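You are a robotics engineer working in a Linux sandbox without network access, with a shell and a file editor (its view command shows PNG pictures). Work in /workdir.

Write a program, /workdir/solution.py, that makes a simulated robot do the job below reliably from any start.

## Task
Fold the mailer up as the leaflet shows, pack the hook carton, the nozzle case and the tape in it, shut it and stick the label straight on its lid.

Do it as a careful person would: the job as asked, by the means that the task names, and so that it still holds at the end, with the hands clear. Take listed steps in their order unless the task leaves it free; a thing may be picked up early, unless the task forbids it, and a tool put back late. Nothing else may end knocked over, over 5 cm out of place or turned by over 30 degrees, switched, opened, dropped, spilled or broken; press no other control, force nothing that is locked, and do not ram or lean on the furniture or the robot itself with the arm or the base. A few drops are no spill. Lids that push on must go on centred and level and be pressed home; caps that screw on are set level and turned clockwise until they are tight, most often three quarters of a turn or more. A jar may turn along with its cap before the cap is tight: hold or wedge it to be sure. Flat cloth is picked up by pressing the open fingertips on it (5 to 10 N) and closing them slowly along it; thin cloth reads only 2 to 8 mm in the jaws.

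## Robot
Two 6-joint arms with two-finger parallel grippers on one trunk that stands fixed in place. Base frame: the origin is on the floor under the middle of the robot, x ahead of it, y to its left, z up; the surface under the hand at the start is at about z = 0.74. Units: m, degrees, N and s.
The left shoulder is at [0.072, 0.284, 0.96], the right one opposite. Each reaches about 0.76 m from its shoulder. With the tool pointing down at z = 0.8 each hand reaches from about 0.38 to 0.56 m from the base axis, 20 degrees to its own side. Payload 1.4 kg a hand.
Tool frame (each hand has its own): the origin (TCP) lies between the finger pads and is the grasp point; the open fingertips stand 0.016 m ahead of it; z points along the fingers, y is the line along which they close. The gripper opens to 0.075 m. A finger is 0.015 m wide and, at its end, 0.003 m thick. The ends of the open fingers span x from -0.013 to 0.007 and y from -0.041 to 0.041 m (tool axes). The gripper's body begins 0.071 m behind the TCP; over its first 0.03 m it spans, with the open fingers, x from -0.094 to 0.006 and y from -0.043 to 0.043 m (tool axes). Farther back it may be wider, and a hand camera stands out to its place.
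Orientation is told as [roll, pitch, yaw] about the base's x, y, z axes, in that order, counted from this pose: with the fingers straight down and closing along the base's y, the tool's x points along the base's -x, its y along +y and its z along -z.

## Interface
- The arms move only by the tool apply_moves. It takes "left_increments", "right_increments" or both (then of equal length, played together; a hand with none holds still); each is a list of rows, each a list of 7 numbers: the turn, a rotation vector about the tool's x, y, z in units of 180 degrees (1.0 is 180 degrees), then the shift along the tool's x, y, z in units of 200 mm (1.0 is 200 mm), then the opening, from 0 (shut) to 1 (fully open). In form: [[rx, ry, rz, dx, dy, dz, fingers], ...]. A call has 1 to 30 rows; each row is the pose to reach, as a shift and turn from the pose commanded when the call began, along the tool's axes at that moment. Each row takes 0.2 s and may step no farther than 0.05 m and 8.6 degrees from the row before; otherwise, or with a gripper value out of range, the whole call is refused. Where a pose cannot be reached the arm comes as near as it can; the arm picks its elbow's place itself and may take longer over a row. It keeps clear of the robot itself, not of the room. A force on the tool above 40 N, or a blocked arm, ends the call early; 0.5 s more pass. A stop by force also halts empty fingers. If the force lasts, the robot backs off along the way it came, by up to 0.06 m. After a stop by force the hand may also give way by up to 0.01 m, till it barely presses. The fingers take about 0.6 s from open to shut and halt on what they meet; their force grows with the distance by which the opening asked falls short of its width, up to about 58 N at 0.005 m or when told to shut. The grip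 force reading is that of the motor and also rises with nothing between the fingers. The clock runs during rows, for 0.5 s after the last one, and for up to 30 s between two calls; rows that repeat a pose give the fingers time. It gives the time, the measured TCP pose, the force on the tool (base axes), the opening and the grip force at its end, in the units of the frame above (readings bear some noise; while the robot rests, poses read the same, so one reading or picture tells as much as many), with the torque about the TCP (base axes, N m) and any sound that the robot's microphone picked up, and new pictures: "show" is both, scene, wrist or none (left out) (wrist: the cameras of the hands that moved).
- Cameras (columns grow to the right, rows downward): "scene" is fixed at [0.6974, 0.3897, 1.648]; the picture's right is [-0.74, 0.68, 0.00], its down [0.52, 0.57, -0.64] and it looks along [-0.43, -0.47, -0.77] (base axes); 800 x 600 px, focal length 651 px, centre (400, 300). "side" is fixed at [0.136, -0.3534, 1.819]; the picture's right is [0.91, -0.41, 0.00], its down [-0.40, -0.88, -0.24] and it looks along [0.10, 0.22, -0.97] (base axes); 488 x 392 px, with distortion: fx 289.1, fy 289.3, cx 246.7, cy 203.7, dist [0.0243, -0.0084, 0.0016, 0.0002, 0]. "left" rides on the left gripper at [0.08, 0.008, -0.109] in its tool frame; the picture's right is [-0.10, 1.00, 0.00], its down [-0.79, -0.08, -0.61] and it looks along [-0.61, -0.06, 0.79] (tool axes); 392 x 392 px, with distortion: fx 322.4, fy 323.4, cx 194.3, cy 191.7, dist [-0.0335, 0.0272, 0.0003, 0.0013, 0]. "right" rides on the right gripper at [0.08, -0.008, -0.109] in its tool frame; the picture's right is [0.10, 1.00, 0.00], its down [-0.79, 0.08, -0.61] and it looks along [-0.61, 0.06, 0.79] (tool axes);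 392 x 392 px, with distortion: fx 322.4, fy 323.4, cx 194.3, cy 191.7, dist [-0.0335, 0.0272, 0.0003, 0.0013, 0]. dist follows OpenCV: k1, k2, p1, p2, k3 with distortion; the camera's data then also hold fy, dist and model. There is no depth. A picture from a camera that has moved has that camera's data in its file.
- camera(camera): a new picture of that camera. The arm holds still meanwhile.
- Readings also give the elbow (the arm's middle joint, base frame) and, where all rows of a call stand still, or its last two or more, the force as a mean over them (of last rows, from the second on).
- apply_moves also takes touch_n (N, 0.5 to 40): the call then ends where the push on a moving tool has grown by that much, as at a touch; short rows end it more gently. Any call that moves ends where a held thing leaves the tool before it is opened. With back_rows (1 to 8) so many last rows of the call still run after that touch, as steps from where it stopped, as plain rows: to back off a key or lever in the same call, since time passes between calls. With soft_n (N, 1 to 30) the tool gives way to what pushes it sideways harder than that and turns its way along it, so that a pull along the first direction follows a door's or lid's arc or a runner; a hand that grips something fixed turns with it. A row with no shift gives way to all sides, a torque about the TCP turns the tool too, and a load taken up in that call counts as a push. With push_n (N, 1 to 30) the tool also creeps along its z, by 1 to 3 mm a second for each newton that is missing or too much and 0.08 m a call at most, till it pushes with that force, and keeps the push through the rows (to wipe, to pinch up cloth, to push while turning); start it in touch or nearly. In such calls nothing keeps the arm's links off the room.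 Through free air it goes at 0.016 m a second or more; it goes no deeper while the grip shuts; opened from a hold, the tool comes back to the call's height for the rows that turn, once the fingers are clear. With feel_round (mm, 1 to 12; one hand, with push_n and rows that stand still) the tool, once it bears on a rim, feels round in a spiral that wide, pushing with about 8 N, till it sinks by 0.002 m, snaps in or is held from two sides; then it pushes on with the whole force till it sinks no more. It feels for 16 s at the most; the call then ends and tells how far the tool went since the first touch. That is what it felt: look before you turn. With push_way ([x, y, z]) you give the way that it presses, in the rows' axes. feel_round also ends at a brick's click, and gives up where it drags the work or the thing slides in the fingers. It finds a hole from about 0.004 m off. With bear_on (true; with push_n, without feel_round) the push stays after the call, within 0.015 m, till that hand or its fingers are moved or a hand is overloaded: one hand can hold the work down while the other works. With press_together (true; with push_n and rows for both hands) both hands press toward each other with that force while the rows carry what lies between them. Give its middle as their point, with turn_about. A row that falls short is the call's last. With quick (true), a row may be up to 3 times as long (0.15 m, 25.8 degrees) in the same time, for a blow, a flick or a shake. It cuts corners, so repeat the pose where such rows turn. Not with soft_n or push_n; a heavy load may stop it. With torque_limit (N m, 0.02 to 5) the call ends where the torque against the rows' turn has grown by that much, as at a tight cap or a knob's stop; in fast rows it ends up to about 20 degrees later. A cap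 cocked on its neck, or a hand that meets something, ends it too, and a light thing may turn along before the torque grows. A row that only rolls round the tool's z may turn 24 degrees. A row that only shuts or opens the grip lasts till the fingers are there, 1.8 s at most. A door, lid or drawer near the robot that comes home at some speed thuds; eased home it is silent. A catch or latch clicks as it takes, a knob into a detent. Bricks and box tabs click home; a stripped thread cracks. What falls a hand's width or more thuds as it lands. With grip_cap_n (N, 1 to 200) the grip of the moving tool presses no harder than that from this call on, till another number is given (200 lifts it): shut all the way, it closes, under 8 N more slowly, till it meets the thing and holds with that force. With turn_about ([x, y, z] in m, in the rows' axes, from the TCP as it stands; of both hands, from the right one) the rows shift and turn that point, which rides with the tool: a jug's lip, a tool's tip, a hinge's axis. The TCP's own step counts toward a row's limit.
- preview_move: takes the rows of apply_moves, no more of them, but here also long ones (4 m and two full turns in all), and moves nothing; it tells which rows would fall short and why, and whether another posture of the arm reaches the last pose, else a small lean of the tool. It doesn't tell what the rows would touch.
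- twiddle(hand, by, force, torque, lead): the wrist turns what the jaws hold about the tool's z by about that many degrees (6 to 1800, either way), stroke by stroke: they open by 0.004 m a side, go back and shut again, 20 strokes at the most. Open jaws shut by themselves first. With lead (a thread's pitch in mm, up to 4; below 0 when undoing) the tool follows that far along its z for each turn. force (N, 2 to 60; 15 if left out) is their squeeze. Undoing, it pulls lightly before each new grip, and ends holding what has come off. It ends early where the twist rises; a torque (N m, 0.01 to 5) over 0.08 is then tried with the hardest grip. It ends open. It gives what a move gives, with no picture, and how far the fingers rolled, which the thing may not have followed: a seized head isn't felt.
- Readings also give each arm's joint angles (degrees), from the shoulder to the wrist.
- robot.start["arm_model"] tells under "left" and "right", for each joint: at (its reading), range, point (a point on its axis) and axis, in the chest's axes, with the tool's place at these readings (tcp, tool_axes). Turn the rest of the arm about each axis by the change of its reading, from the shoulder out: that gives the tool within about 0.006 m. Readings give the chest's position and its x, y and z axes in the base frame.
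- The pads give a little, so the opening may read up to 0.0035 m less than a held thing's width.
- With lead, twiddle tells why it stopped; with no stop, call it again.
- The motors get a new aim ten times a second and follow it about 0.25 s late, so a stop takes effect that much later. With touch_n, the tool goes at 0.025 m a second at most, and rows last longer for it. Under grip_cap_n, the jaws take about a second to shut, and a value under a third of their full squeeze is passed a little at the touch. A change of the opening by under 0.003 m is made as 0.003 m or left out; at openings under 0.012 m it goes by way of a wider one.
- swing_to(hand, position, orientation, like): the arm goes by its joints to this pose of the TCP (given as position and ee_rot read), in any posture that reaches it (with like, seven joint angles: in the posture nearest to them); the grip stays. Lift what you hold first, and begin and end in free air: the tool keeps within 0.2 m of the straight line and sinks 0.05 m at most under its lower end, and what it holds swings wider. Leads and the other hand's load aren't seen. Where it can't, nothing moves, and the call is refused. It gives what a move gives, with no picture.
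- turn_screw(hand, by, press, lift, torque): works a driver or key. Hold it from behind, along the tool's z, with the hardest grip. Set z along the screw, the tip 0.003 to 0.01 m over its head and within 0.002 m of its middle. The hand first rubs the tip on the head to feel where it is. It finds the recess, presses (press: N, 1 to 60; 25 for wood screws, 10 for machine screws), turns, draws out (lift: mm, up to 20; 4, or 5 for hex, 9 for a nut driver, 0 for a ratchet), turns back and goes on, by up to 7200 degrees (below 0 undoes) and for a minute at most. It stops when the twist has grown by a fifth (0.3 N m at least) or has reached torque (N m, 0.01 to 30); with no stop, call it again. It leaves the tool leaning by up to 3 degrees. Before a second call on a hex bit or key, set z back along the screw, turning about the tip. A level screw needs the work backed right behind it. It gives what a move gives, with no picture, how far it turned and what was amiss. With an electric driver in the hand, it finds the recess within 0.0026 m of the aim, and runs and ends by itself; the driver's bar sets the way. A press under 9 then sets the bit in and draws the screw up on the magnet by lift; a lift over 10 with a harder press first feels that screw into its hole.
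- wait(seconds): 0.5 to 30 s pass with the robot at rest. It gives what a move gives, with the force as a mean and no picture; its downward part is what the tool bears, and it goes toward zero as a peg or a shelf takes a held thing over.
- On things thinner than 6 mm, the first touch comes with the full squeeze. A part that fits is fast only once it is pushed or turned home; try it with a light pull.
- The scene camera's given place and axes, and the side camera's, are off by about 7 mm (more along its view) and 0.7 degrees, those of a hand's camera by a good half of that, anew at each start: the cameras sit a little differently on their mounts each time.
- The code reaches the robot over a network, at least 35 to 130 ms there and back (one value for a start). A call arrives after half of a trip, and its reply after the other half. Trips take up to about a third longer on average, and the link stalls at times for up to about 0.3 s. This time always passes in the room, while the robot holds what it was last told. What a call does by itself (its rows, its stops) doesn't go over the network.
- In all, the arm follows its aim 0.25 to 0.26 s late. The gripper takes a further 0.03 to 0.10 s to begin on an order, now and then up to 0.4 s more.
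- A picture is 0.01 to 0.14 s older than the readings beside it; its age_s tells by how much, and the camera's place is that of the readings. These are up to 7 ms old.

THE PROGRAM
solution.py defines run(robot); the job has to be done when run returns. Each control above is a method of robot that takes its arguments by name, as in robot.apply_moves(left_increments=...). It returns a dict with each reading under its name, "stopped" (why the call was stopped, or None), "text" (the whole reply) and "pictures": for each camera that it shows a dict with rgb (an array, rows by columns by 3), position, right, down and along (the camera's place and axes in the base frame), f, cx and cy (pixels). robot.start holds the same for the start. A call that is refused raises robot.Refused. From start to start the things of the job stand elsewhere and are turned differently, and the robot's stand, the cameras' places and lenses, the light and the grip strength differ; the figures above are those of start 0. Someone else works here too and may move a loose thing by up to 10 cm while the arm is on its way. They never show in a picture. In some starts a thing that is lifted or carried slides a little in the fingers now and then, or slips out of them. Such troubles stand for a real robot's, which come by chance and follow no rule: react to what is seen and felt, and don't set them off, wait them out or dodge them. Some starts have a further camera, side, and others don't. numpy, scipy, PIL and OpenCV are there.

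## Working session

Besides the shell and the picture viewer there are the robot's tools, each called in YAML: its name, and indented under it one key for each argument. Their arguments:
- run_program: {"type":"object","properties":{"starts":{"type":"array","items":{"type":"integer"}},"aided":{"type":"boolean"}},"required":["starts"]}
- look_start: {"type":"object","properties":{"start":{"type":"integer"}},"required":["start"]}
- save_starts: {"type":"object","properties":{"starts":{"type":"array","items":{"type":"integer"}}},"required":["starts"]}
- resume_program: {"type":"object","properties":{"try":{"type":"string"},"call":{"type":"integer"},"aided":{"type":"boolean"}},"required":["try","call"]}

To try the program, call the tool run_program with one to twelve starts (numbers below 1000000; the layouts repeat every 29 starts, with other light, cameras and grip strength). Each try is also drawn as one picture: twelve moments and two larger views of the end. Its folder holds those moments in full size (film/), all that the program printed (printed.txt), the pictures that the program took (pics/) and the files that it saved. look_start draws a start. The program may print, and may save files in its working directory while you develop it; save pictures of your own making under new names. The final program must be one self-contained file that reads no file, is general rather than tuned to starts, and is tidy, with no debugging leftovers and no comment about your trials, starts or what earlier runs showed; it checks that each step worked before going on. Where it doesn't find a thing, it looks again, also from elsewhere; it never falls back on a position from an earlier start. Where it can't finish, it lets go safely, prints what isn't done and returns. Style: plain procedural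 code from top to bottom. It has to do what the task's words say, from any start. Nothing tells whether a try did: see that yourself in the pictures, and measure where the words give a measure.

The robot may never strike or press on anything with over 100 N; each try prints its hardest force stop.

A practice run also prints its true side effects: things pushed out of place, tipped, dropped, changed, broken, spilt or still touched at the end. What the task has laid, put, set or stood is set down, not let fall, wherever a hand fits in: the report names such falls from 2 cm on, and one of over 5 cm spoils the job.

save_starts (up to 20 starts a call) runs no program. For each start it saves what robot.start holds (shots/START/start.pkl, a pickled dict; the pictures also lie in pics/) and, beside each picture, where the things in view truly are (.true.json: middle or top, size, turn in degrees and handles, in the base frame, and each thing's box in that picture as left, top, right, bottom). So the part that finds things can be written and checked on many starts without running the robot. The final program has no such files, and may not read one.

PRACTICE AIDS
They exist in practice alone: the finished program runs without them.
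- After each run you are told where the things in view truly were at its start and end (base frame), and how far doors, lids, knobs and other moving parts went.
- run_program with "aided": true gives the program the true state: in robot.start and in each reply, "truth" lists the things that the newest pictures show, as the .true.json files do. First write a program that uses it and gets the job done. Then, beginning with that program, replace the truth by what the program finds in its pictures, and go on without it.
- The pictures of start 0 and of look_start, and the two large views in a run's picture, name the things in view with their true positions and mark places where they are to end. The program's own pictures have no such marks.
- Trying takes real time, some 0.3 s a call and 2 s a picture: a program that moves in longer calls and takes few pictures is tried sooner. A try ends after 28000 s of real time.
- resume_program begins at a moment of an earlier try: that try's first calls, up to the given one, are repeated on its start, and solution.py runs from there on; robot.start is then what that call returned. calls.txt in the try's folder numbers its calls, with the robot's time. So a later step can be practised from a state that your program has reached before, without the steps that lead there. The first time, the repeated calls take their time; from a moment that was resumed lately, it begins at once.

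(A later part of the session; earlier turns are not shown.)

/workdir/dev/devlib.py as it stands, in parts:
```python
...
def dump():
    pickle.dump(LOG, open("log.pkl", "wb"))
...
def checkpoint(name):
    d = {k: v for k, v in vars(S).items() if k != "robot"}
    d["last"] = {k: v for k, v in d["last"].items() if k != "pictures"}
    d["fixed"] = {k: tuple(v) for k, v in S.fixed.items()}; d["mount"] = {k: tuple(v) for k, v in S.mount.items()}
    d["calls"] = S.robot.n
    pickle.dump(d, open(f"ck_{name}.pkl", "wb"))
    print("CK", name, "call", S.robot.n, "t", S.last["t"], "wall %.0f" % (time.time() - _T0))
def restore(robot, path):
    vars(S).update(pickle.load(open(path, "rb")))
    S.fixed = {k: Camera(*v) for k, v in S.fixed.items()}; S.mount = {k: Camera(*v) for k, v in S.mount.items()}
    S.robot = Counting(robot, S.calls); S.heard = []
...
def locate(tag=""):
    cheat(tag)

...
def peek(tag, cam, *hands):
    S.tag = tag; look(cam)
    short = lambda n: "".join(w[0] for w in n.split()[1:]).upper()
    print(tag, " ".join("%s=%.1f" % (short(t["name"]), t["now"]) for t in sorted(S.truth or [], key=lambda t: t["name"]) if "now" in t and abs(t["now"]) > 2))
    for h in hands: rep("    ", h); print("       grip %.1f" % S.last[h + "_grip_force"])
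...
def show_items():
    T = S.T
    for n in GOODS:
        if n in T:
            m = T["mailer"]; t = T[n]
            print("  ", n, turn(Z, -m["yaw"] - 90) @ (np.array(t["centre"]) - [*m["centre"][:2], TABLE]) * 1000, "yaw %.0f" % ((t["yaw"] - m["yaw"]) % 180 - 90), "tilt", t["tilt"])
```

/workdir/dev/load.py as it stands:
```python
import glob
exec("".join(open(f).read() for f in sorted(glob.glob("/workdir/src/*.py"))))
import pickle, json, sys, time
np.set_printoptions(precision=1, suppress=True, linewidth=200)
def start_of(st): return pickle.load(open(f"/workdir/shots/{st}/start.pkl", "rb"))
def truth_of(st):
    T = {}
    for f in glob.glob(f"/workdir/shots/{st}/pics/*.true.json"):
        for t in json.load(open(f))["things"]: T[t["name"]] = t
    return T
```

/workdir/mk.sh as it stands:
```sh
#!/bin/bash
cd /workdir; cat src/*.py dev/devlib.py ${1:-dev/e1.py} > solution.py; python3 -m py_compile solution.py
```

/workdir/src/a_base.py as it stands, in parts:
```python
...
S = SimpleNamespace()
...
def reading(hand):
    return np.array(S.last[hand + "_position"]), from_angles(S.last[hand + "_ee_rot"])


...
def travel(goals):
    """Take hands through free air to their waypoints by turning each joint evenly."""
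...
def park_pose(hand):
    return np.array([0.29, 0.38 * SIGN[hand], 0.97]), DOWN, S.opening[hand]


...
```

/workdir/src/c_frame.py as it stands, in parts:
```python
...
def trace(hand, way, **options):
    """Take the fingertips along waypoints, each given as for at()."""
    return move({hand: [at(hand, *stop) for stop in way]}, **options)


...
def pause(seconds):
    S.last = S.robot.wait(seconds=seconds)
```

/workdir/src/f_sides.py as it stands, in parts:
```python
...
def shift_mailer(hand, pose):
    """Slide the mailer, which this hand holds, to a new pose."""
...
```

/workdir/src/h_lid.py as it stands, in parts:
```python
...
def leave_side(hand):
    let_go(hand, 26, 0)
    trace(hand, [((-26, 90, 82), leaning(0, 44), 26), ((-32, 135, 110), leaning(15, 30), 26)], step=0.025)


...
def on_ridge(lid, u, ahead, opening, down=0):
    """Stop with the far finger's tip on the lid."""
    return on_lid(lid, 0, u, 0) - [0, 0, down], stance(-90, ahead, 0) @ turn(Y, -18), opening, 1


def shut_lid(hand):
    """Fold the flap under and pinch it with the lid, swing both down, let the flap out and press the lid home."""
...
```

```bash
cd /workdir && cat src/e_walls.py src/f_sides.py src/g_pack.py
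```

```text
# ---------------------------------------------------------------- front and back wall

def ear_grip(wall, angle, bend, slant, opening=0.0, back=0.0):
    """Stop that pinches the ear of the front or back wall, the hand slanting toward the wall's upper edge."""
    s = 1 if wall == "back" else -1
    uv = np.array([92 * s, 113]) + back * turn(Z, -s * slant)[:2, 1]
    return grip("left %s ear" % wall, {wall: angle, "left %s ear" % wall: bend}, uv, s * slant, opening)


def carry(hand, way, **options):
    """Go through (mailer's pose, stop) pairs, taking the mailer along."""
    waypoints = []
    for pose, stop in way:
        S.pose = np.array(pose, float)
        waypoints.append(at(hand, *stop))
    move({hand: waypoints}, **options)


def park(hand):
    go(hand, *park_pose(hand), step=0.045)


def take_ear(wall, slant):
    """Pry the right ear of a flat wall off the table and pinch it."""
    u = 78 if wall == "back" else -78
    pin = stance(-90, 5 if wall == "back" else 15, 20)
    hold("left", u, 55, pin)
    locate()
    lift_edge("right", u, 139.5, 49.5)
    point, axes, _ = ear_grip(wall, 0, 45, slant)
    trace("right", [(point + [0, 55, 35], axes, 34), (point + [0, 52, 0], axes, 34)])
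    trace("right", [(point, axes, 34)], step=0.015)
    trace("right", [(point, axes, 0)], rest=3)
    trace("left", [((u, 55, 70), pin)])
    park("left")


def raise_back_wall(y):
    trace("right", [ear_grip("back", angle, 50, 0) for angle in (0, 15, 30, 42, 54)], step=0.015)
    carry("right", [((0.35, y, -15), ear_grip("back", 54, 50, 0))], step=0.015)
    pause(2)
    trace("right", [ear_grip("back", 40, 45, 0), ear_grip("back", 26, 34, 0)], step=0.015)
    trace("right", [ear_grip("back", 26, 34, 0, 20)], rest=2)
    locate()
    trace("right", [ear_grip("back", 24, 40, 40, 20)])
    trace("right", [ear_grip("back", 24, 40, 40)], rest=3)
    way = [((x, y, yaw), ear_grip("back", angle, bend, 40)) for angle, bend, x, yaw in [
        (40, 48, 0.35, -12), (60, 40, 0.36, -8), (80, 20, 0.38, -4), (100, 0, 0.39, 0), (120, -8, 0.39, 0),
        (135, -12, 0.39, 0), (143, -13, 0.39, 0)]]
    carry("right", way, step=0.015)
    pause(3)
    carry("right", way[:2:-1] + [((0.43, y, 18), ear_grip("back", 86, 10, 40))], step=0.015)
    trace("right", [ear_grip("back", 86, 10, 40, 25)], rest=3)
    trace("right", [ear_grip("back", 86, 10, 40, 25, 55)])
    trace("right", [((20, 190, 110), stance(0, 3, 8), 55)])
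    locate()


FRONT_GRIP = np.array([-54.0, 55, 48]), stance(-90, 0, 22)


def raise_front_wall(y):
    way = [((x, y, yaw), ear_grip("front", angle, bend, 45)) for angle, bend, x, yaw in [
        (30, 45, 0.43, 18), (60, 30, 0.41, 15), (80, 15, 0.39, 14), (100, 3, 0.37, 14), (120, -6, 0.35, 18)]]
    carry("right", way, step=0.015)
    pause(5)
    carry("right", [way[-2], ((0.39, y, 0), ear_grip("front", 92, 15, 45))], step=0.015)
    locate()
    point, axes = FRONT_GRIP
    trace("left", [(point - 60 * axes[:, 2], axes, 45)])
    trace("left", [(point, axes, 45)], step=0.02)
    trace("left", [(point, axes, 0)], rest=3)
# ---------------------------------------------------------------- ears and side walls

def bear_down(hand, force):
    """Lower the hand till it presses on the mailer with about that force."""
    for _ in range(5):
        missing = force / STIFFNESS - lag(hand)[2]
        if missing < 1:
            break
        p, R = aim(hand)
        go(hand, p - Z * missing / 1000, R, step=0.005)


def let_go(hand, opening, back):
    """Take the load off, open the jaws so wide and draw them back so far (mm)."""
    p, R = where(hand)
    go(hand, p, R)
    go(hand, p, R, opening / 1000, rest=2, grip_cap_n=200)
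    go(hand, p - R[:, 2] * back / 1000, R)


def turned(hand, point, axis, angle):
    """Waypoint that turns the hand about a line of the mailer's frame."""
    origin, frame = frame_of(S.pose)
    centre, spin, (p, R) = origin + frame @ point / 1000, turn(frame @ axis, angle), aim(hand)
    return centre + spin @ (p - centre), spin @ R, S.opening[hand]


def tilt_front_wall(hand, angle):
    move({hand: [turned(hand, [-54, 0, 1.5], Y, angle - S.folds["front"])]}, swing=3)
    S.folds["front"] = angle


def shift_mailer(hand, pose):
    """Slide the mailer, which this hand holds, to a new pose."""
    p, R = where(hand)
    go(hand, p, R)
    spin = turn(Z, pose[2] - S.pose[2])
    go(hand, frame_of(pose)[0] + spin @ (p - frame_of(S.pose)[0]), spin @ R, step=0.015, swing=4)
    S.pose = np.array(pose, float)
    go(hand, *where(hand))


def take_front_wall(hand):
    angle = S.folds["front"]
    ahead, z = polar(angle, 46.5)
    point, axes = np.array([-54 - ahead, 60, z]), stance(-90, 90 - angle, 26)
    trace(hand, [(point - 60 * axes[:, 2] + [0, 0, 50], axes, 45), (point - 50 * axes[:, 2], axes, 45)])
    trace(hand, [(point, axes, 45)], step=0.02)
    trace(hand, [(point, axes, 0)], rest=3)


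def insist(hand, stop, most=30):
    """Make up for what the arm gives under a springy load at this stop."""
    for _ in range(2):
        extra = -lag(hand)
        trace(hand, [(stop[0] + extra * min(1, most / np.linalg.norm(extra)), *stop[1:])], step=0.01)


EAR_STANCES = {"back": {0: (0, 0, 52), 45: (5, 5, 56), 80: (20, 32, 48), 105: (22, 48, 30), 138: (15, 48, 28)},
               "front": {0: (-45, 20, 20), 45: (0, 25, 35), 90: (-15, 28, 35), 138: (-60, 10, 45)}}


def fold_ear(hand, wall, peak=146):
    """Push an ear round from behind with the shut fingertips, so far that it springs back to square.

    They slide toward the ear's end meanwhile, so that their friction keeps the wall drawn upright.
    """
    def stop(bend, along, off=5):
        R, p = placings({wall: upright, "left %s ear" % wall: bend})["left %s ear" % wall]
        stances = EAR_STANCES[wall]
        angles = [np.interp(bend, list(stances), column) for column in zip(*stances.values())]
        return R @ [85 if wall == "back" else -83, 90 + along, -off] + p, stance(*angles), 0

    upright = S.folds[wall] if wall == "front" else (S.folds[wall] + 85) / 2
    first = min(S.folds["%s %s ear" % (hand, wall)], 60)
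    point, axes, _ = stop(first, 30, off=22)
    trace(hand, [(point + [0, 40, 70], axes), (point + [0, 35, 5], axes), (point, axes)])
    way = [stop(bend, np.interp(bend, [0, 70, peak], [32, 28, 40])) for bend in np.linspace(first, peak, 10)]
    trace(hand, way, step=0.015)
    insist(hand, way[-1])
    pause(3)
    trace(hand, [stop(125, 43), stop(105, 48), stop(90, 52), stop(70, 45, off=14)], step=0.015)
    point, axes, _ = stop(70, 45, off=14)
    trace(hand, [(point + [0, 45, 60], axes)])


def on_inner_wall(outer, roll, along, u=0.0):
    """Point on the outer face of the left inner wall, so far from its crease."""
    R, p = placings({"left outer": outer, "left top": roll / 2, "left inner": roll / 2})["left inner"]
    return R @ [u, 165.1 + along, 0] + p


def leaning(out, ahead):
    """Axes of a tool that points ahead and keeps its pads level along u."""
    return turn(X, -out) @ stance(0, ahead)


def raise_side(hand):
    """Take the flat side panel up by its cut edge and crease its outer wall, which springs half way back."""
    def edge(out, z):
        return (0, 227.3 + out, z), stance(0, 3, 8), 55, 1

    def face(outer, roll, along, out, ahead, opening):
        return on_inner_wall(outer, roll, along) + [0, 0, floor - 1], leaning(out, ahead), opening, 1

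    trace(hand, [((20, 220, 130), stance(0, 3, 25), 55), edge(10, 50), edge(10, 12)])
    trace(hand, [edge(10, -5)], step=0.005)
    floor = lag(hand)[2] - 5
    trace(hand, [edge(9, floor - 0.5), edge(-14, floor - 0.5)], step=0.005)
    trace(hand, [face(3, 10, 48, 8, 3, 55), face(8, 20, 48, 12, 3, 55), face(15, 25, 48, 20, 3, 55)], step=0.02)
    rep("edge", hand)
    trace(hand, [face(30, 30, 48, 35, 10, 55), face(45, 30, 48, 40, 15, 50), face(60, 30, 48, 40, 20, 45),
                 face(75, 30, 48, 40, 25, 45), face(90, 35, 48, 40, 25, 45)], step=0.02)
    trace(hand, [face(60, 20, 48, 40, 20, 45), face(30, 10, 55, 45, 15, 55), face(25, 0, 90, 45, 15, 55)], step=0.02)


def pinch_ears(hand):
    """Stand the back wall up by its ear, then take both ears of this side where their ends meet.

    A light pinch that slides down them draws the back wall the rest of the way.
    """
    def on_ear(angle, v, opening, back=0):
        R, p = placings({"back": angle})["back"]
        axes = turn(Y, 90 - angle) @ leaning(0, 44)
        return R @ [81, v, 23] + p - back * axes[:, 2], axes, opening

    axes, angle = leaning(0, 40), S.folds["back"]
    trace(hand, [((0, 190, 170), leaning(20, 25), 28), ((-5, 94, 130), leaning(0, 30), 28)])
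    if angle < 80:
        trace(hand, [on_ear(angle, 94, 28, 60)])
        trace(hand, [on_ear(angle, 94, 28)], step=0.02)
        trace(hand, [on_ear(angle, 91, 0)], rest=3)
        trace(hand, [on_ear(a, 90, 0) for a in np.linspace(angle, 92, 5)[1:]])
        peek("standing", hand, hand)
        trace(hand, [on_ear(88, 92, 28)], rest=2)
        locate("stood")
    else:
        trace(hand, [((14, 94, 80), axes, 28)])
    trace(hand, [((11, 93, 22), axes, 28)], step=0.015)
    trace(hand, [((11, 90, 22), axes, 0)], rest=6, grip_cap_n=8)
    peek("light", hand, hand)
    level = where(hand)[0][2] - (86.5 - S.folds["back"]) / 900
    for _ in range(6):
        missing = where(hand)[0][2] - level
        if missing < 0.001:
            break
        go(hand, aim(hand)[0] - Z * (missing + 0.001), aim(hand)[1], step=0.004)
        rep("   step", hand)
    locate("slid")
    go(hand, *aim(hand), rest=3, grip_cap_n=200)
    bear_down(hand, 19)
    peek("firm", hand, hand)


def roll_side(hand):
    """Roll the side wall over the ears and squeeze it. A light pinch that slides down then draws the tabs home."""
    def face(outer, roll, out, ahead, opening):
        axes = leaning(out, ahead)
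        return on_inner_wall(outer, roll, 45, -10) + 3 * axes[:, 1], axes, opening, -1

    axes = leaning(0, 28)
    trace(hand, [((-10, 235, 110), leaning(40, 15), 0), ((-10, 230, 60), leaning(50, 15), 0)])
    trace(hand, [face(25, 5, 50, 15, 0), face(45, 15, 50, 15, 0), face(70, 20, 45, 20, 0), face(90, 35, 35, 28, 0),
                 face(90, 60, 20, 28, 0), face(90, 85, 0, 28, 10)], step=0.02)
    peek("over", hand, hand)
    trace(hand, [((-10, 42, 72), axes, 70, -1)], rest=1)
    peek("open", hand, hand)
    trace(hand, [((-10, v, z), axes, opening, -1) for v, z, opening in ((43, 58, 68), (49, 43, 56))], step=0.008)
    peek("half", hand, hand)
    trace(hand, [((-8, v, z), axes, opening, -1) for v, z, opening in ((59, 31, 42), (73, 22, 26))], step=0.008)
    peek("rolled", hand, hand)
    trace(hand, [((-8, 90, 24), axes, 0)], rest=3)
    peek("squeezed", hand, hand)
    trace(hand, [((-8, 90, 22), axes, 0)], rest=3, grip_cap_n=10)
    peek("light", hand, hand)
    trace(hand, [((-8, 90, 2), axes, 0)], step=0.004)
    clicked = "click" in S.last["text"]
    peek("slid", hand, hand)
    return clicked


def hold_side(hand):
    """Pinch the finished side wall, the hand leaning well back out of the other one's way."""
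    axes = leaning(0, 44)
    trace(hand, [((-5, 90, 20), leaning(0, 28), 24)], rest=2, grip_cap_n=200)
    trace(hand, [((8, 90, 22), axes, 24)])
    trace(hand, [((8, 90, 22), axes, 0)], rest=3)
    bear_down(hand, 19)


def prepare_side(hand):
    trace(hand, [((60, 200, 130), stance(0, 0, 30), 0)])
    fold_ear(hand, "back")
    locate("back ear")
    fold_ear(hand, "front")
    locate("front ear")
    raise_side(hand)
    locate("raised")
# ---------------------------------------------------------------- packing

# Length and width of each thing, and where along v it goes (mm).
GOODS = {"hook carton": (75, 48, 52), "nozzle case": (62, 40, 1), "tape": (49, 49, -52)}


def choose_grasp(name, centre, yaw):
    """Hand's yaw and lean for a thing, and whether it is taken by its ends."""
    heading = np.degrees(np.arctan2(centre[1] + 0.3, centre[0] - 0.06))
    yaws = [heading + k for k in (0, 20, -20, 40, -40, 65, -65, 90, -90)] if name == "tape" else [yaw, yaw + 180]
    choices = [(y, lean, False) for lean in (32, 36, 40, 44) for y in yaws]
    if name == "nozzle case":
        choices += [(y + 90, lean, True) for lean in (32, 36, 40) for y in yaws]
    for hand_yaw, lean, by_ends in choices:
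        R = turn(Z, hand_yaw) @ stance(0, lean)
        if all(room("right", *read_pose("right", centre + Z * up + 0.004 * R[:, 2] - R @ TIP, R)) > 3 for up in (0, 0.05)):
            return hand_yaw, lean, by_ends
    raise Failed("the %s is out of reach" % name)


def pick(name, centre, yaw):
    """Take a thing gently by two sides and lift it."""
    hand_yaw, lean, by_ends = choose_grasp(name, centre, yaw)
    width = GOODS[name][0 if by_ends else 1] / 1000
    R, opening = turn(Z, hand_yaw) @ stance(0, lean), min(JAW, width + 0.022)
    p = centre + turn(Z, hand_yaw) @ [0.004, 0, -0.002] - R @ TIP
    move({"right": [(p + Z * 0.05 - 0.04 * R[:, 2], R, opening), (p + Z * 0.025, R, opening)]})
    go("right", p, R, step=0.008)
    go("right", p, R, 0, rest=6, grip_cap_n=12)
    rep("gripped", "right"); print("grip", S.last["right_grip_force"], hand_yaw, lean, by_ends)
    go("right", p + Z * 0.05, R, step=0.015, holding=True)
    return lean, by_ends


def put_in(name, lean, by_ends):
    """Set the held thing on the mailer's floor. Beside a wall the hand leans away from it."""
    v, width = -GOODS[name][2], GOODS[name][0 if by_ends else 1]
    axes = stance(-90, 0, lean) if by_ends else leaning(-v / 4.7, lean)
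    u, z = 0 if by_ends else lean * 1.3 - 33, 14
    p, R = aim("right")
    move({"right": [(np.r_[p[:2] - 0.1 * unit(p[:2] - [0.06, -0.3]), TABLE + 0.13], R, 0),
                    at("right", (u - 12, v * 0.6, 110), axes)]}, holding=True)
    trace("right", [((u, v * 0.7, 60), axes), ((u, v, 25), axes)], step=0.015, holding=True)
    trace("right", [((u, v, z), axes)], step=0.005)
    rep("down", "right")
    trace("right", [((u, v, z), axes, width + 6)], rest=2)
    trace("right", [((u, v, 32), axes, width + 6)], step=0.008)
    trace("right", [((u - 3, v * 0.7, 60), axes, width + 6), ((u - 15, v * 0.6, 115), axes, width + 6)])
```

```bash
cd /workdir && cat src/b_cam.py; cat dev/e1.py dev/e2.py dev/show.py dev/pr.sh
```

```text
# ---------------------------------------------------------------- cameras

Camera = namedtuple("Camera", "p R focal centre dist")
View = namedtuple("View", "name camera rgb")


def camera_of(picture):
    axes = Rotation.from_matrix(np.column_stack([picture[k] for k in ("right", "down", "along")])).as_matrix()
    return Camera(np.array(picture["position"], float), axes,
                  np.array([picture["f"], picture.get("fy", picture["f"])]),
                  np.array([picture["cx"], picture["cy"]]), np.array(picture.get("dist", np.zeros(5)), float))


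def nudged(camera, change):
    """The camera shifted (mm) and turned (degrees) along its parent's axes."""
    return camera._replace(p=camera.p + change[:3] / 1000, R=turn(change[3:], 1) @ camera.R)


def hand_camera(hand, read, errors=None):
    e = S.errors[hand] if errors is None else errors
    p, R = true_pose(hand, *read, e)
    mount = nudged(S.mount[hand], e[11:])
    return mount._replace(p=p + R @ mount.p, R=R @ mount.R)


def project(camera, points):
    """Pixels of points; those behind the camera or far outside its view land off the picture."""
    local = (points - camera.p) @ camera.R
    depth = np.maximum(local[..., 2], 1e-3)
    x, y = np.clip(local[..., 0] / depth, -1.5, 1.5), np.clip(local[..., 1] / depth, -1.5, 1.5)
    k1, k2, p1, p2, k3 = camera.dist
    r2 = x * x + y * y
    gain = 1 + r2 * (k1 + r2 * (k2 + r2 * k3))
    bent = np.stack([x * gain + 2 * p1 * x * y + p2 * (r2 + 2 * x * x),
                     y * gain + p1 * (r2 + 2 * y * y) + 2 * p2 * x * y], -1)
    return bent * camera.focal + camera.centre


def look(name):
    rgb = S.robot.camera(camera=name)["pictures"][name]["rgb"]
    return View(name, hand_camera(name, reading(name)) if name in HANDS else S.fixed[name], rgb)


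def top_view(view, centre, z, half, cell):
    """The picture laid onto a level plane: rows run along x, columns along y. Also where it has data."""
    steps = np.arange(-round(half / cell), round(half / cell) + 1) * cell
    x, y = np.meshgrid(centre[0] + steps, centre[1] + steps, indexing="ij")
    pixels = project(view.camera, np.stack([x, y, np.full_like(x, z)], -1)).astype(np.float32)
    seen = ((pixels >= 0) & (pixels <= np.array(view.rgb.shape[1::-1]) - 1)).all(-1)
    return cv2.remap(view.rgb, pixels[..., 0], pixels[..., 1], cv2.INTER_LINEAR).astype(np.float32), seen


# ---------------------------------------------------------------- the flat blank

BOARD = 0.003
# Left half of the blank's outline (u, v in mm), in runs that have card on their right.
OUTLINE = [
    [(-118.5, 11), (-118.5, 89)],
    [(-116.5, 91), (-114.8, 115.3), (-100.6, 139.5), (-60, 139.5)],
    [(-55.1, 143), (-55.1, 158)],
    [(-51.2, 160), (-47.8, 227.3), (-42, 227.3)],
    [(-14, 227.3), (14, 227.3)],
    [(42, 227.3), (47.8, 227.3), (51.2, 160)],
    [(55.1, 158), (55.1, 143)],
    [(60, 139.5), (100.6, 139.5), (114.8, 115.3), (115.7, 104)],
    [(127.4, 102.8), (135.4, 113.6), (148.6, 126.4), (165.3, 138), (196.8, 138), (216.5, 84)],
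    [(226, 77.5), (263, 77.5), (272.6, 74.4), (279.5, 67.4), (282.8, 58), (282.8, 0)]]
SLOTS = [[(17, 84.5), (39, 84.5)], [(39, 89), (17, 89)], [(-39, 84.5), (-17, 84.5)], [(-17, 89), (-39, 89)]]


def frame_of(pose):
    """Origin and axes of the mailer from its x, y and yaw."""
    return np.array([pose[0], pose[1], TABLE]), turn(Z, pose[2])


def outline_points(pose):
    """Points along the flat blank's upper edge, and the way out of the card at each."""
    points, normals = [], []
    for line in OUTLINE + SLOTS:
        for a, b in zip(np.array(line[:-1], float), np.array(line[1:], float)):
            length, along = np.linalg.norm(b - a), unit(b - a)
            count = max(1, int((length - 3) / 4))
            for distance in 1.5 + (length - 3) * (np.arange(count) + 0.5) / count:
                for mirror in ([1, 1, 1], [1, -1, 1]):
                    points.append(np.r_[(a + distance * along) / 1000, BOARD] * mirror)
                    normals.append(np.r_[-along[1], along[0], 0] * mirror)
    origin, axes = frame_of(pose)
    return np.array(points) @ axes.T + origin, np.array(normals) @ axes.T


def find_blank(views):
    """Rough x, y and yaw of the blank, by sliding its shape over the card-coloured part of the table."""
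    cell, half, centre = 0.005, 0.7, (0.4, 0.0)
    votes = 0
    for view in views:
        rgb, seen = top_view(view, centre, TABLE, half, cell)
        warmth, bright = np.log((rgb[..., 0] + 5) / (rgb[..., 2] + 5)), rgb.mean(-1)
        lit = seen & (bright > 70)
        warmth -= np.percentile(warmth[lit], 25)
        votes = votes + (lit & (warmth > 0.25) & (warmth < 0.9)) * 1.0 - (lit & (warmth < 0.18) & (bright < 215))
    side = np.array([corner for line in OUTLINE for corner in line]) / 1000
    shape = np.vstack([side, side[::-1] * [1, -1]])
    best = (-np.inf, None)
    for yaw in range(-60, 61, 2):
        inside = np.zeros((131, 131), np.uint8)
        cv2.fillPoly(inside, [np.int32((shape @ turn(Z, yaw)[:2, :2].T / cell + 65)[:, ::-1] * 16)], 1, shift=4)
        rim = cv2.dilate(inside, np.ones((11, 11), np.uint8)) - inside
        score = cv2.filter2D(np.float32(votes), -1, np.float32(inside) - 1.5 * rim, borderType=cv2.BORDER_CONSTANT)
        row, column = np.unravel_index(score.argmax(), score.shape)
        if score.max() / inside.sum() > best[0]:
            best = (score.max() / inside.sum(), np.r_[centre + np.array([row, column]) * cell - half, yaw])
    return best


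def fit_outline(view, pose, reach=40):
    """The camera's true place that puts the blank's outline on its edges in the picture.

    Gives the camera, the covariance of its place (mm, degrees) and how many edge points agree.
    """
    smooth = cv2.GaussianBlur(np.float32(view.rgb), (0, 0), 0.7)
    warmth, bright = smooth[..., 0] - smooth[..., 2], smooth.mean(-1)
    points, normals = outline_points(pose)
    change = np.zeros(6)
    for span in [r for r in (40, 25, 15, 8, 5, 3, 3) if r <= reach]:
        camera = nudged(view.camera, change)
        pixels = project(camera, points)
        along = project(camera, points + 0.001 * np.cross(normals, Z)) - pixels
        out = np.c_[-along[:, 1], along[:, 0]] / (np.linalg.norm(along, axis=1, keepdims=True) + 1e-9)
        out *= np.sign(((project(camera, points + 0.001 * normals) - pixels) * out).sum(1, keepdims=True))
        offsets = np.arange(-span - 3, span + 3.01, 0.5)
        line = (pixels[:, None] + offsets[:, None] * out[:, None])[..., ::-1].transpose(2, 0, 1)
        warm, light = (map_coordinates(layer, line, order=1, cval=np.nan) for layer in (warmth, bright))
        drop = np.nan_to_num((warm[:, 4:-8] - warm[:, 8:-4]) * (light[:, 12:] > 70) * (light[:, :-12] > 90))
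        shift, strength = peak(drop, offsets[6:-6])
        found = strength > 15
        if found.sum() < 20:
            return view.camera, None, 0
        edge = (pixels + shift[:, None] * out)[found]

        def misses(x):
            return ((project(nudged(view.camera, x), points[found]) - edge) * out[found]).sum(1)

        prior = np.diag([1 / 20 ** 2] * 3 + [1 / 6 ** 2] * 3) * max(1, span / 3) ** 3
        change, covariance = robust_steps(misses, change, prior, max(0.5, span / 5))
    return nudged(view.camera, change), covariance, int((np.abs(misses(change)) < 0.7).sum())


def peak(profiles, offsets):
    """Place and height of each row's highest value; no height where that lies at an end."""
    rows, top = np.arange(len(profiles)), profiles.argmax(1)
    inner = np.clip(top, 1, profiles.shape[1] - 2)
    before, height, after = (profiles[rows, inner + k] for k in (-1, 0, 1))
    fraction = np.clip(0.5 * (before - after) / np.minimum(before + after - 2 * height, -1e-6), -1, 1)
    return offsets[inner] + fraction * (offsets[1] - offsets[0]), height * (top == inner)


def robust_steps(misses, x, prior, scale, count=4):
    """Gauss-Newton steps that give little weight to misses far over the scale."""
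    for _ in range(count):
        miss = misses(x)
        slopes = np.column_stack([(misses(x + 0.01 * e) - miss) / 0.01 for e in np.eye(len(x))])
        weight = 1 / (1 + (miss / scale) ** 2)
        normal = slopes.T @ (weight[:, None] * slopes) + prior
        x = x - np.linalg.solve(normal, slopes.T @ (weight * miss) + prior @ x)
    return x, np.linalg.inv(normal)


# ---------------------------------------------------------------- calibration

FINGERTIPS = np.array([[0.006, -0.039, 0.016], [0.006, 0.039, 0.016]])
ERROR_SIZES = np.array([2] * 6 + [6] * 3 + [0.7] * 2 + [4] * 3 + [0.7] * 3, float)


def fingertip_pixels(hand, views):
    """The ends of the open fingers: they stay dark while the background changes."""
    lightest = np.sort([np.float32(view.rgb).mean(-1) for view in views], 0)[-len(views) // 3]
    tips = []
    for guess in project(S.mount[hand], FINGERTIPS):
        left, top = np.int32(guess) - 40
        patch = cv2.resize(lightest[top:top + 85, left:left + 80], None, fx=4, fy=4, interpolation=cv2.INTER_CUBIC)
        dark = patch < (np.percentile(patch, 3) + np.median(patch[:100])) / 2
        _, labels, boxes, _ = cv2.connectedComponentsWithStats(np.uint8(dark))
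        finger = 1 + boxes[1:, cv2.CC_STAT_AREA].argmax()
        end = boxes[finger, cv2.CC_STAT_TOP]
        tips.append([left + (np.where(labels[end + 8] == finger)[0].mean() + 0.5) / 4 - 0.5, top + end / 4 - 0.5])
    return np.array(tips)


def viewing_poses(hand, pose):
    """Tool poses of many kinds from which the hand's camera sees much of the blank."""
    s, (origin, axes) = SIGN[hand], frame_of(pose)
    poses = []
    for u, v, yaw, ahead, inward in [
            (50, 70, -15, 0, 0), (60, 30, 20, -25, 0), (30, 60, 45, 15, 10), (80, 60, 60, -10, 30), (20, 20, 85, 0, 0),
            (40, 60, 90, 30, -5), (60, 90, 115, -10, -10), (70, 20, 110, 10, 35), (40, 100, 55, 5, -20)]:
        R = axes @ turn(Y, -ahead) @ turn(X, -s * inward) @ turn(Z, -s * yaw) @ DOWN
        target = origin + axes @ [u / 1000, s * v / 1000, 0]
        toward_shoulder = unit([0.06, 0.3 * s, TABLE] - target)
        sight = R @ [-0.5, 0, 0.866]
        for retreat in np.arange(0, 0.16, 0.02):
            camera = target + retreat * toward_shoulder + sight * 0.25 / sight[2]
            p = camera - R @ S.mount[hand].p
            if room(hand, p, R) > 5 and camera[0] > 0.2 and p[2] > TABLE + 0.09:
                poses.append((p, R))
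                break
    return poses


def survey(hand, pose):
    """Look at the blank from all round; for each view the reading and the camera's place in the mailer's frame."""
    origin, axes = frame_of(pose)
    views, sightings = [], []
    for p, R in viewing_poses(hand, pose):
        go(hand, p, R, JAW, step=0.045, rest=1)
        views.append(look(hand))
        camera, covariance, count = fit_outline(views[-1], pose)
        if count >= 50:
            spread = np.kron(np.eye(2), axes)
            covariance = spread.T @ covariance @ spread * 0.3 + np.diag([1.0] * 3 + [0.04] * 3)
            sightings.append((reading(hand), axes.T @ (camera.p - origin), axes.T @ camera.R,
                              np.linalg.cholesky(np.linalg.inv(covariance)).T))
    if len(sightings) < 4:
        raise Failed("the mailer is not seen well enough by the %s hand" % hand)
    return sightings, fingertip_pixels(hand, views)


def calibrate(pose, surveys):
    """Set both arms' errors from their surveys, and give the mailer's pose in the frame that they then share."""
    def misses(x):
        origin, axes = frame_of(pose + x[:3] * [0.001, 0.001, 1])
        parts = [x[:3] / [15, 15, 2]]
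        for hand, errors in zip(HANDS, x[3:].reshape(2, -1)):
            sightings, tips = surveys[hand]
            parts += [errors / ERROR_SIZES, (project(nudged(S.mount[hand], errors[11:]), FINGERTIPS) - tips).ravel() / 0.5]
            for read, p, R, weight in sightings:
                camera = hand_camera(hand, read, errors)
                parts.append(weight @ np.r_[(axes.T @ (camera.p - origin) - p) * 1000, turn_of(axes.T @ camera.R @ R.T)])
        return np.concatenate(parts)

    fit = least_squares(misses, np.zeros(37), loss="soft_l1", f_scale=2.0, diff_step=None, max_nfev=25)
    S.errors = dict(zip(HANDS, fit.x[3:].reshape(2, -1)))
    return pose + fit.x[:3] * [0.001, 0.001, 1]


def find_mailer():
    """Find the blank and use it as the target that calibrates the arms and the fixed cameras."""
    move({hand: [park_pose(hand)] for hand in HANDS}, step=0.045)
    views = [look(name) for name in S.fixed]
    score, pose = find_blank(views)
    surveys = {}
    for hand in HANDS:
        surveys[hand] = survey(hand, pose)
        go(hand, *park_pose(hand), step=0.045)
    S.pose = calibrate(pose, surveys)
    for view in views:
        camera, _, count = fit_outline(view, S.pose, reach=15)
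        if count >= 80:
            S.fixed[view.name] = camera


def run(robot):
    restore(robot, "/workdir/runs/063_start28/ck_a.pkl")
    hand = "right"
    def st(A, BC, al, out, ah, op, u=-5):
        axes = leaning(out, ah)
        return on_inner_wall(A, BC, al, u) + 3 * axes[:, 1], axes, op, -1
    A = leaning(0, 25)
    point, axes = FRONT_GRIP
    trace("left", [(point, axes, 0)]); trace("left", [(point, axes, 45)], rest=2)
    trace("left", [(point - 60 * axes[:, 2], axes, 45), ((0, 200, 190), stance(0, 25, 45), 0)]); locate("released")
    stand_back_wall("left"); locate("stood")
    trace("left", [((0, 200, 190), stance(0, 25, 45), 0), (point - 60 * axes[:, 2] - [8, 0, 0], axes, 50)])
    trace("left", [(point - [8, 0, 0], axes, 50)], step=0.02)
    trace("left", [(point, axes, 0)], rest=3); bear_down("left", point, axes, 15); locate("front"); checkpoint("b")
    for v, z, op in ((70, 34, 29), (74, 24, 24), (80, 16, 17), (85, 10, 0)):
        trace(hand, [((-5, v, z), A, op, -1) if op else ((-5, 90, z), A, 0)], step=0.008, rest=0 if op else 3); fine("z %d" % z); rep("", hand)
    checkpoint("c")
    trace(hand, [((-5, 90, 14), leaning(0, 25), 40)], rest=3)
    trace(hand, [((-5, 90, 100), leaning(0, 25), 40), ((-5, 190, 130), leaning(20, 15), 40)]); locate("off"); checkpoint("d")
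    dump()
def run(robot):
    restore(robot, "/workdir/runs/078_start28/ck_i.pkl")
    locate()
    tuck_wings(); locate("wings"); checkpoint("j")
    tuck_flap(); locate("shut"); checkpoint("k")
    dump()
import sys, pickle, cv2, numpy as np, glob
run = sorted(glob.glob(f"/workdir/runs/{sys.argv[1]}*"))[-1]
L = pickle.load(open(run + "/log.pkl", "rb"))
if len(sys.argv) == 2:
    print([(i, e["tag"], e["name"]) for i, e in enumerate(L)]); sys.exit()
idx = eval("list(" + sys.argv[2] + ")") if sys.argv[2] != "all" else range(len(L))
size = int(sys.argv[3]) if len(sys.argv) > 3 else 392
cols = int(sys.argv[4]) if len(sys.argv) > 4 else 4
sys.path.insert(0, "/workdir/dev"); exec(open("/workdir/dev/load.py").read())
ims = []
for i in idx:
    e = L[i]; im = e["rgb"][..., ::-1]
    if e["name"] in ("scene", "side"):
        cam = Camera(*e["cam"]); c = np.array([e["pose"][0] + 0.02, e["pose"][1], 0.8]); q = project(cam, c)
        r = cam.focal[0] * 0.22 / np.linalg.norm(c - cam.p)
        M = np.array([[size / 2 / r, 0, size / 2 - q[0] * size / 2 / r], [0, size / 2 / r, size / 2 - q[1] * size / 2 / r]])
        im = cv2.warpAffine(im, M, (size, size), flags=cv2.INTER_CUBIC)
    else: im = cv2.resize(im[::-1, ::-1], (size, size), interpolation=cv2.INTER_CUBIC)
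    im = np.ascontiguousarray(im); cv2.putText(im, f"{i % len(L)} {e['tag']} {e['name']}", (3, 14), 0, 0.5, (0, 0, 255), 1); ims.append(im)
while len(ims) % cols and len(ims) > cols: ims.append(ims[0] * 0)
cv2.imwrite("/workdir/v/a.png", np.vstack([np.hstack(ims[i:i + cols]) for i in range(0, len(ims), cols)]))
#!/bin/bash
d=$(ls -d /workdir/runs/${1}* | tail -1)
grep -v "^ *grip " $d/printed.txt | sed 's/LIW=[0-9.]* //; s/RIW=[0-9.]* //; s/LWT=[0-9.]* //; s/RWT=[0-9.]* *//; s/LOW=[0-9.]* //; s/ROW=[0-9.]* *//; s/[LR][FB]E=90[.0?]* //g; s/[LR]O=90?* //g; s/[LR]T=8[01]?* //g; s/[LR]I=9[89]?* //g; s/  */ /g' | cut -c1-140
```

```bash
cd /workdir && cat > dev/e3.py <<'EOF'
def run(robot):
    restore(robot, "/workdir/runs/094_start28/ck_l.pkl")
    S.command["left"] = reading("left")
    locate()
    travel({"left": park_pose("left")})
    shift_mailer("right", (0.422, -0.03, 0)); 
    leave_side("right")
    locate("free"); checkpoint("l")
    shut_lid("right")
    locate("shut"); checkpoint("n")
    dump()
EOF
./mk.sh dev/e3.py; tail -5 runs/097_start28/calls.txt | cut -c1-200
```

```text
442 545.6 s camera
443 546.7 s apply_moves
444 547.7 s apply_moves
445 547.8 s camera
446 547.9 s camera
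```

resume_program:
  try: "097_start28"
  call: 407
  aided: true

```text
start 28: the program ran to its end; ended at 551 s after 46 calls; force stops 0; side effects: none; picture: runs/098_start28/film.png
truly, at the start (base frame, m): mailer middle [0.33, 0.002, 0.741], turned -86.0 degrees; hook carton middle [0.574, -0.285, 0.752], turned -83.0 degrees; mailer inside top [0.334, 0.002, 0.743], turned -86.0 degrees; nozzle case middle [0.494, -0.289, 0.752], turned -93.0 degrees; tape middle [0.414, -0.293, 0.752], turned 93.0 degrees; label middle [0.349, 0.374, 0.815], turned -88.0 degrees; mailer left outer wall middle [0.321, 0.127, 0.741], turned to -0.0 degrees (shut 90.0, open 0.0); mailer left wall top middle [0.319, 0.163, 0.741], turned to 0.0 degrees (shut 90.0, open 0.0); mailer left back ear middle [0.407, 0.121, 0.741], turned to 0.0 degrees (shut 90.0, open 0.0); mailer left front ear middle [0.237, 0.109, 0.741], turned to -0.0 degrees (shut 90.0, open 0.0); mailer left inner wall middle [0.316, 0.198, 0.741], turned to 0.0 degrees (shut 90.0, open 0.0); mailer back wall middle [0.416, 0.007, 0.741], turned to -0.0 degrees (shut 90.0, open 0.0); mailer front wall middle [0.244, -0.004, 0.741], turned to 0.0 degrees (shut 90.0, open 0.0); mailer left lid wing middle [0.494, 0.119, 0.741], turned to 0.0 degrees (shut 90.0, open 0.0); mailer lid middle [0.501, 0.013, 0.741], turned to -0.0 degrees (shut 90.0, open 0.0); mailer right outer wall middle [0.338, -0.124, 0.741], turned to -0.0 degrees (shut 90.0, open 0.0)
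truly, at the end (base frame, m): mailer middle [0.413, -0.029, 0.741], turned -90.0 degrees; nozzle case middle [0.416, -0.021, 0.751], turned -5.0 degrees; label middle [0.349, 0.374, 0.815], turned -88.0 degrees; mailer tuck flap middle [0.373, -0.029, 0.85], turned to 102.1 degrees (shut 90.0, open 0.0); mailer lid middle [0.426, -0.029, 0.841], turned to 47.8 degrees (shut 90.0, open 0.0); mailer front wall middle [0.359, -0.029, 0.774], turned to 89.5 degrees (shut 90.0, open 0.0); mailer left lid wing middle [0.41, 0.054, 0.823], turned to 88.2 degrees (shut 90.0, open 0.0); mailer right wall top middle [0.414, -0.119, 0.807], turned to 81.6 degrees (shut 90.0, open 0.0); mailer left wall top middle [0.413, 0.061, 0.807], turned to 79.9 degrees (shut 90.0, open 0.0); mailer right front ear middle [0.383, -0.119, 0.773], turned to 89.5 degrees (shut 90.0, open 0.0); mailer right inner wall middle [0.414, -0.115, 0.776], turned to 97.7 degrees (shut 90.0, open 0.0); mailer right outer wall middle [0.414, -0.123, 0.774], turned to 89.6 degrees (shut 90.0, open 0.0); mailer back wall middle [0.467, -0.029, 0.774], turned to 91.2 degrees (shut 90.0, open 0.0); mailer left outer wall middle [0.413, 0.064, 0.774], turned to 89.7 degrees (shut 90.0, open 0.0); label feeder middle [0.386, 0.375, 0.777], turned -88.0 degrees; order tray middle [0.494, -0.289, 0.746], turned -87.0 degrees
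truly, parts that move: mailer left outer wall turns from 90 (shut) to 0 (open) degrees: -0 at the start, -0 to 89.7 on the way, 89.7 at the end; mailer left wall top turns from 90 (shut) to 0 (open) degrees: 0 at the start, 0 to 79.9 on the way, 79.9 at the end; mailer left back ear turns from 90 (shut) to 0 (open) degrees: 0 at the start, 0 to 0 on the way, 0 at the end; mailer left front ear turns from 90 (shut) to 0 (open) degrees: -0 at the start, -0 to -0 on the way, -0 at the end; mailer left inner wall turns from 90 (shut) to 0 (open) degrees: 0 at the start, 0 to 0 on the way, 0 at the end; mailer back wall turns from 90 (shut) to 0 (open) degrees: -0 at the start, -0 to 91.2 on the way, 91.2 at the end; mailer front wall turns from 90 (shut) to 0 (open) degrees: 0 at the start, 0 to 89.5 on the way, 89.5 at the end; mailer left lid wing turns from 90 (shut) to 0 (open) degrees: 0 at the start, 0 to 89 on the way, 88.2 at the end
79.9 L=5.9 RIW=97.7 RLW=83.6 ROW=89.6 RWT=81.6 TF=172.0
     r tip [ 40.6   1.1 141.4] lag [-1.8  1.1  0.8] rot [ 0.3  0.5 -0.2] F [1.1 2.  1.5] op 6.3 
       grip 57.3
25 BW=91.0 FW=89.5 LLW=83.7 LWT=79.9 L=21.8 RIW=97.7 RLW=83.6 ROW=89.6 RWT=81.6 TF=172.0
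     r tip [ 21.7  -0.4 134.1] lag [-1.7 -0.4  3.1] rot [ 0.2  0.1 -0.3] F [0.4 1.5 9.2] op 6.3 
       grip 56.9
40 BW=91.2 FW=89.5 LLW=87.7 LWT=79.9 L=37.1 RFE=89.5 RIW=97.7 RLW=87.8 ROW=89.6 RWT=81.6 TF=172.0
     r tip [  8.9   1.6 123.9] lag [2.3 1.6 3.1] rot [ 0.4 -0.4 -0.3] F [1.8 2.5 2.1] op 6.0 
       grip 57.0
55 BW=91.2 FW=89.5 LLW=88.3 LWT=79.9 L=51.7 RFE=89.5 RIW=97.7 RLW=88.3 ROW=89.6 RWT=81.6 TF=172.0
     r tip [ -6.    2.3 109.6] lag [1.  2.3 3.1] rot [ 0.5 -0.3  0.1] F [0.1 0.8 2.8] op 6.0 
       grip 57.1
66 BW=91.2 FW=89.5 LLW=88.5 LWT=79.9 L=63.0 RFE=89.5 RIW=97.7 RLW=88.5 ROW=89.6 RWT=81.6 TF=172.0
     r tip [-14.5   2.1  96.5] lag [-0.1  2.1  2.4] rot [ 0.4 -0.3  0.4] F [1.2 0.5 2.4] op 6.0 
       grip 57.3
CK m call 439 t 542.0 wall 61
67 48 BW=91.2 FW=89.5 LLW=88.5 LWT=79.9 L=59.7 RFE=89.5 RIW=97.7 RLW=88.5 ROW=89.6 RWT=81.6 TF=159.7
     r tip [-17.6   3.2  98.2] lag [4.7 3.2 9.4] rot [ 1.1 -2.1 -0.3] F [ 1.  -0.1  0.2] op 13.5 
       grip 3.5
68 30 BW=91.2 FW=89.5 LLW=88.5 LWT=79.9 L=61.5 RFE=89.5 RIW=97.7 RLW=88.5 ROW=89.6 RWT=81.6 TF=128.9
     r tip [-27.1   3.4  94. ] lag [6.9 3.4 7.5] rot [ 0.8 -2.1 -0.1] F [-1.2 -1.6  1.6] op 30.0 
       grip 1.8
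70 12 BW=91.2 FW=89.5 LLW=88.6 LWT=79.9 L=63.9 RFE=89.5 RIW=97.7 RLW=88.6 ROW=89.6 RWT=81.6 TF=105.9
     r tip [-37.5   4.2  93.3] lag [9.4 4.2 5.7] rot [ 0.8 -2.6  0.2] F [-2.6 -2.8  2.5] op 45.0 
       grip 0.4
80 5 BW=91.2 FW=89.5 LLW=88.8 LWT=79.9 L=76.7 RFE=89.5 RIW=97.7 RLW=88.8 ROW=89.6 RWT=81.6 TF=101.6
     r tip [-44.4   4.8  81.4] lag [9.  4.8 4.9] rot [ 1.2 -2.6  0.3] F [-0.4 -1.4  3.4] op 45.0 
       grip 0.8
90 5 BW=91.2 FW=89.5 LLW=89.0 LWT=79.9 L=87.8 RFE=89.5 RIW=97.7 RLW=89.0 ROW=89.6 RWT=81.6 TF=101.4
     r tip [-46.6   4.8  68.4] lag [8.4 4.8 4.9] rot [ 1.3 -2.4  0.4] F [1.1 0.1 4.3] op 45.0 
       grip 0.8
pressed BW=91.2 FW=89.5 LLW=89.0 LWT=79.9 L=87.8 RFE=89.5 RIW=97.7 RLW=89.0 ROW=89.6 RWT=81.6 TF=101.4
     r tip [-46.6   4.8  68.4] lag [8.4 4.8 4.9] rot [ 1.3 -2.4  0.4] F [1.1 0.1 4.3] op 45.0 
       grip 0.8
shut t551 moved [-11.    0.3] -1 tilt 0 LFE=90? LO=90 LT=80 LI=99? RFE=90 RO=90 RT=82 RI=98 back=91 lid=48 flap=102 RBE=90? RW=88 front=90 LBE=90? LW=88
CK n call 453 t 550.6 wall 84
```

```bash
cd /workdir && tail -22 runs/098_start28/calls.txt; python3 dev/show.py 098; python3 dev/show.py 098 "range(-14,-2)" 380 4
```

```text
432 537.7 s apply_moves
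433 537.8 s camera
434 539.2 s apply_moves
435 539.3 s camera
436 540.7 s apply_moves
437 540.8 s camera
438 542.0 s apply_moves
439 542.1 s camera
440 543.3 s apply_moves
441 543.4 s camera
442 544.9 s apply_moves
443 545.0 s camera
444 546.6 s apply_moves
445 546.7 s camera
446 547.7 s apply_moves
447 547.8 s camera
448 548.8 s apply_moves
449 548.9 s camera
450 549.0 s camera
451 550.6 s apply_moves
452 550.7 s camera
453 550.8 s camera
[(0, '', 'scene'), (1, '', 'side'), (2, 'free', 'scene'), (3, 'free', 'side'), (4, '-2 90', 'scene'), (5, '1 102', 'scene'), (6, '8 115', 'scene'), (7, '10 140', 'scene'), (8, 'pinched', 'scene'), (9, '25', 'scene'), (10, '40', 'scene'), (11, '55', 'scene'), (12, '66', 'scene'), (13, '67 48', 'scene'), (14, '68 30', 'scene'), (15, '70 12', 'scene'), (16, '80 5', 'scene'), (17, '90 5', 'scene'), (18, 'pressed', 'scene'), (19, 'shut', 'scene'), (20, 'shut', 'side')]
```

View /workdir/v/a.png

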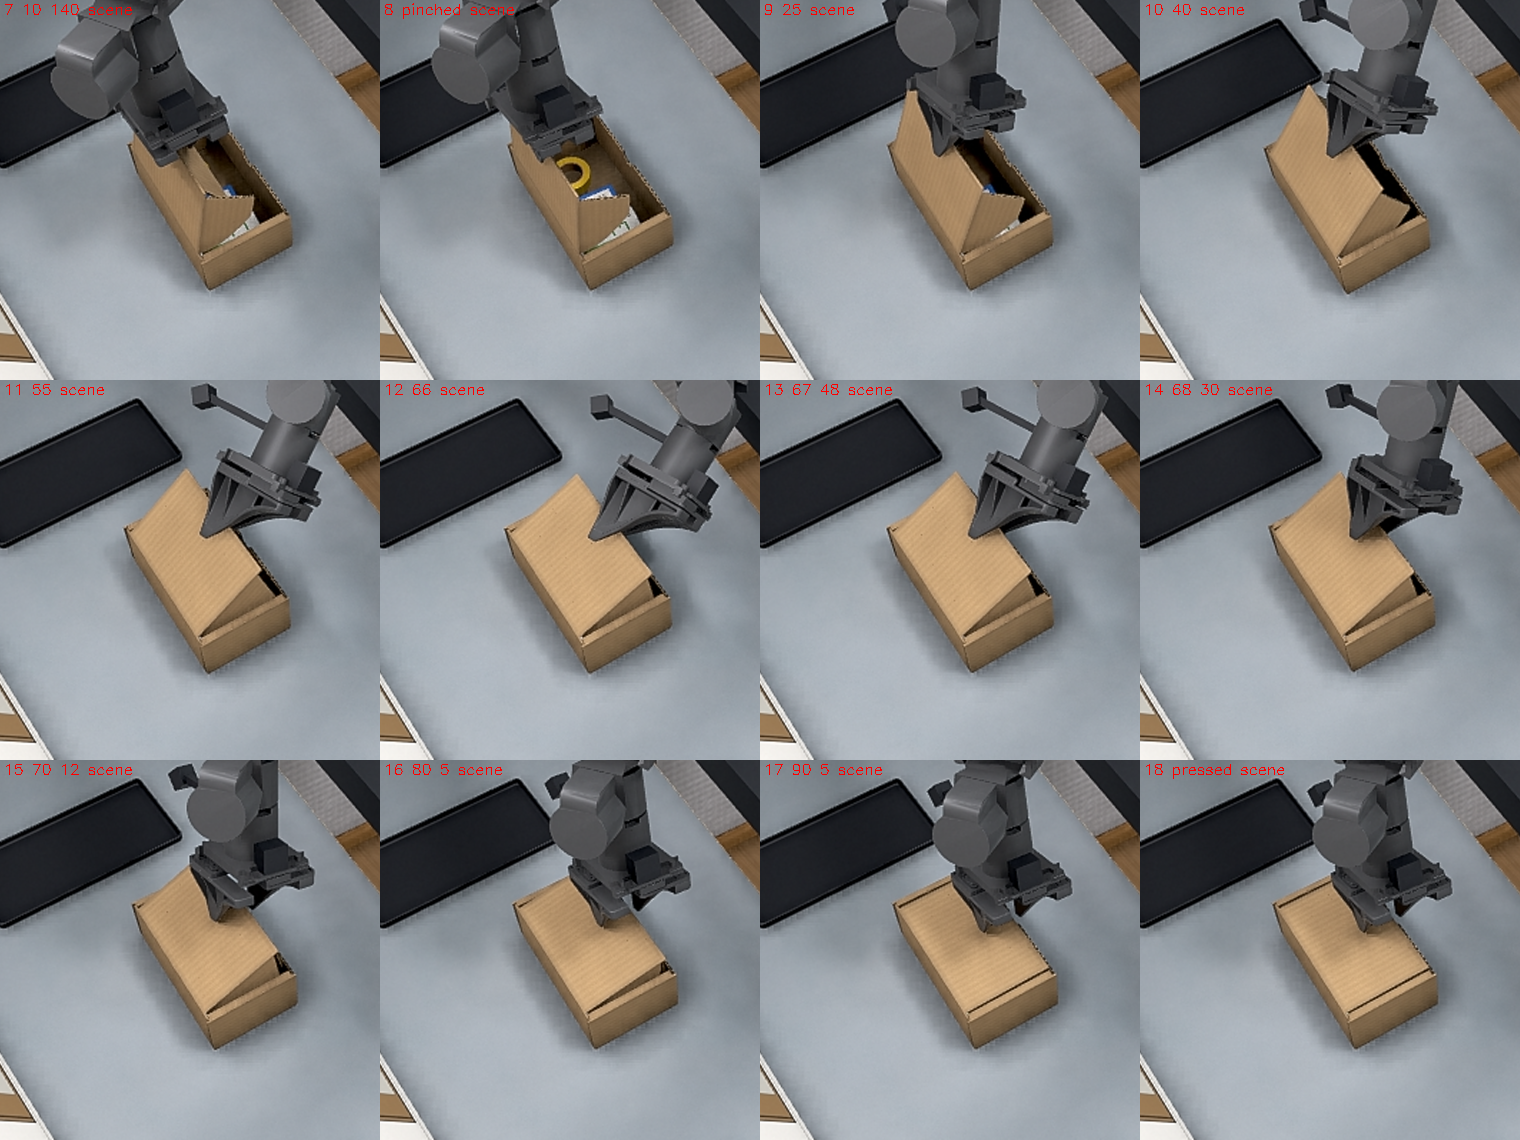

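```bash
cd /workdir && cat > dev/e3.py <<'EOF'
def run(robot):
    restore(robot, "/workdir/runs/098_start28/ck_m.pkl")
    hand = "right"
    trace(hand, [on_ridge(*s) for s in ((67, 197, 48, 14, 4), (68, 200, 30, 30, 4), (70, 203, 12, 45, 4), (80, 203, 5, 45, 4), (90, 203, 5, 45, 2))], step=0.008, swing=5)
    for d in (5, 8, 11, 14):
        trace(hand, [on_ridge(90, 203, 5, 45, d)], step=0.004); peek("d%d" % d, "scene", hand)
    pause(10)
    for d in (2, -3, -8, -15, -40):
        trace(hand, [on_ridge(90, 203, 5, 45, d)], step=0.008); peek("d%d" % d, "scene", hand)
    locate("shut"); show_items(); checkpoint("n")
    dump()
EOF
./mk.sh dev/e3.py
```

```text
(no output)
```

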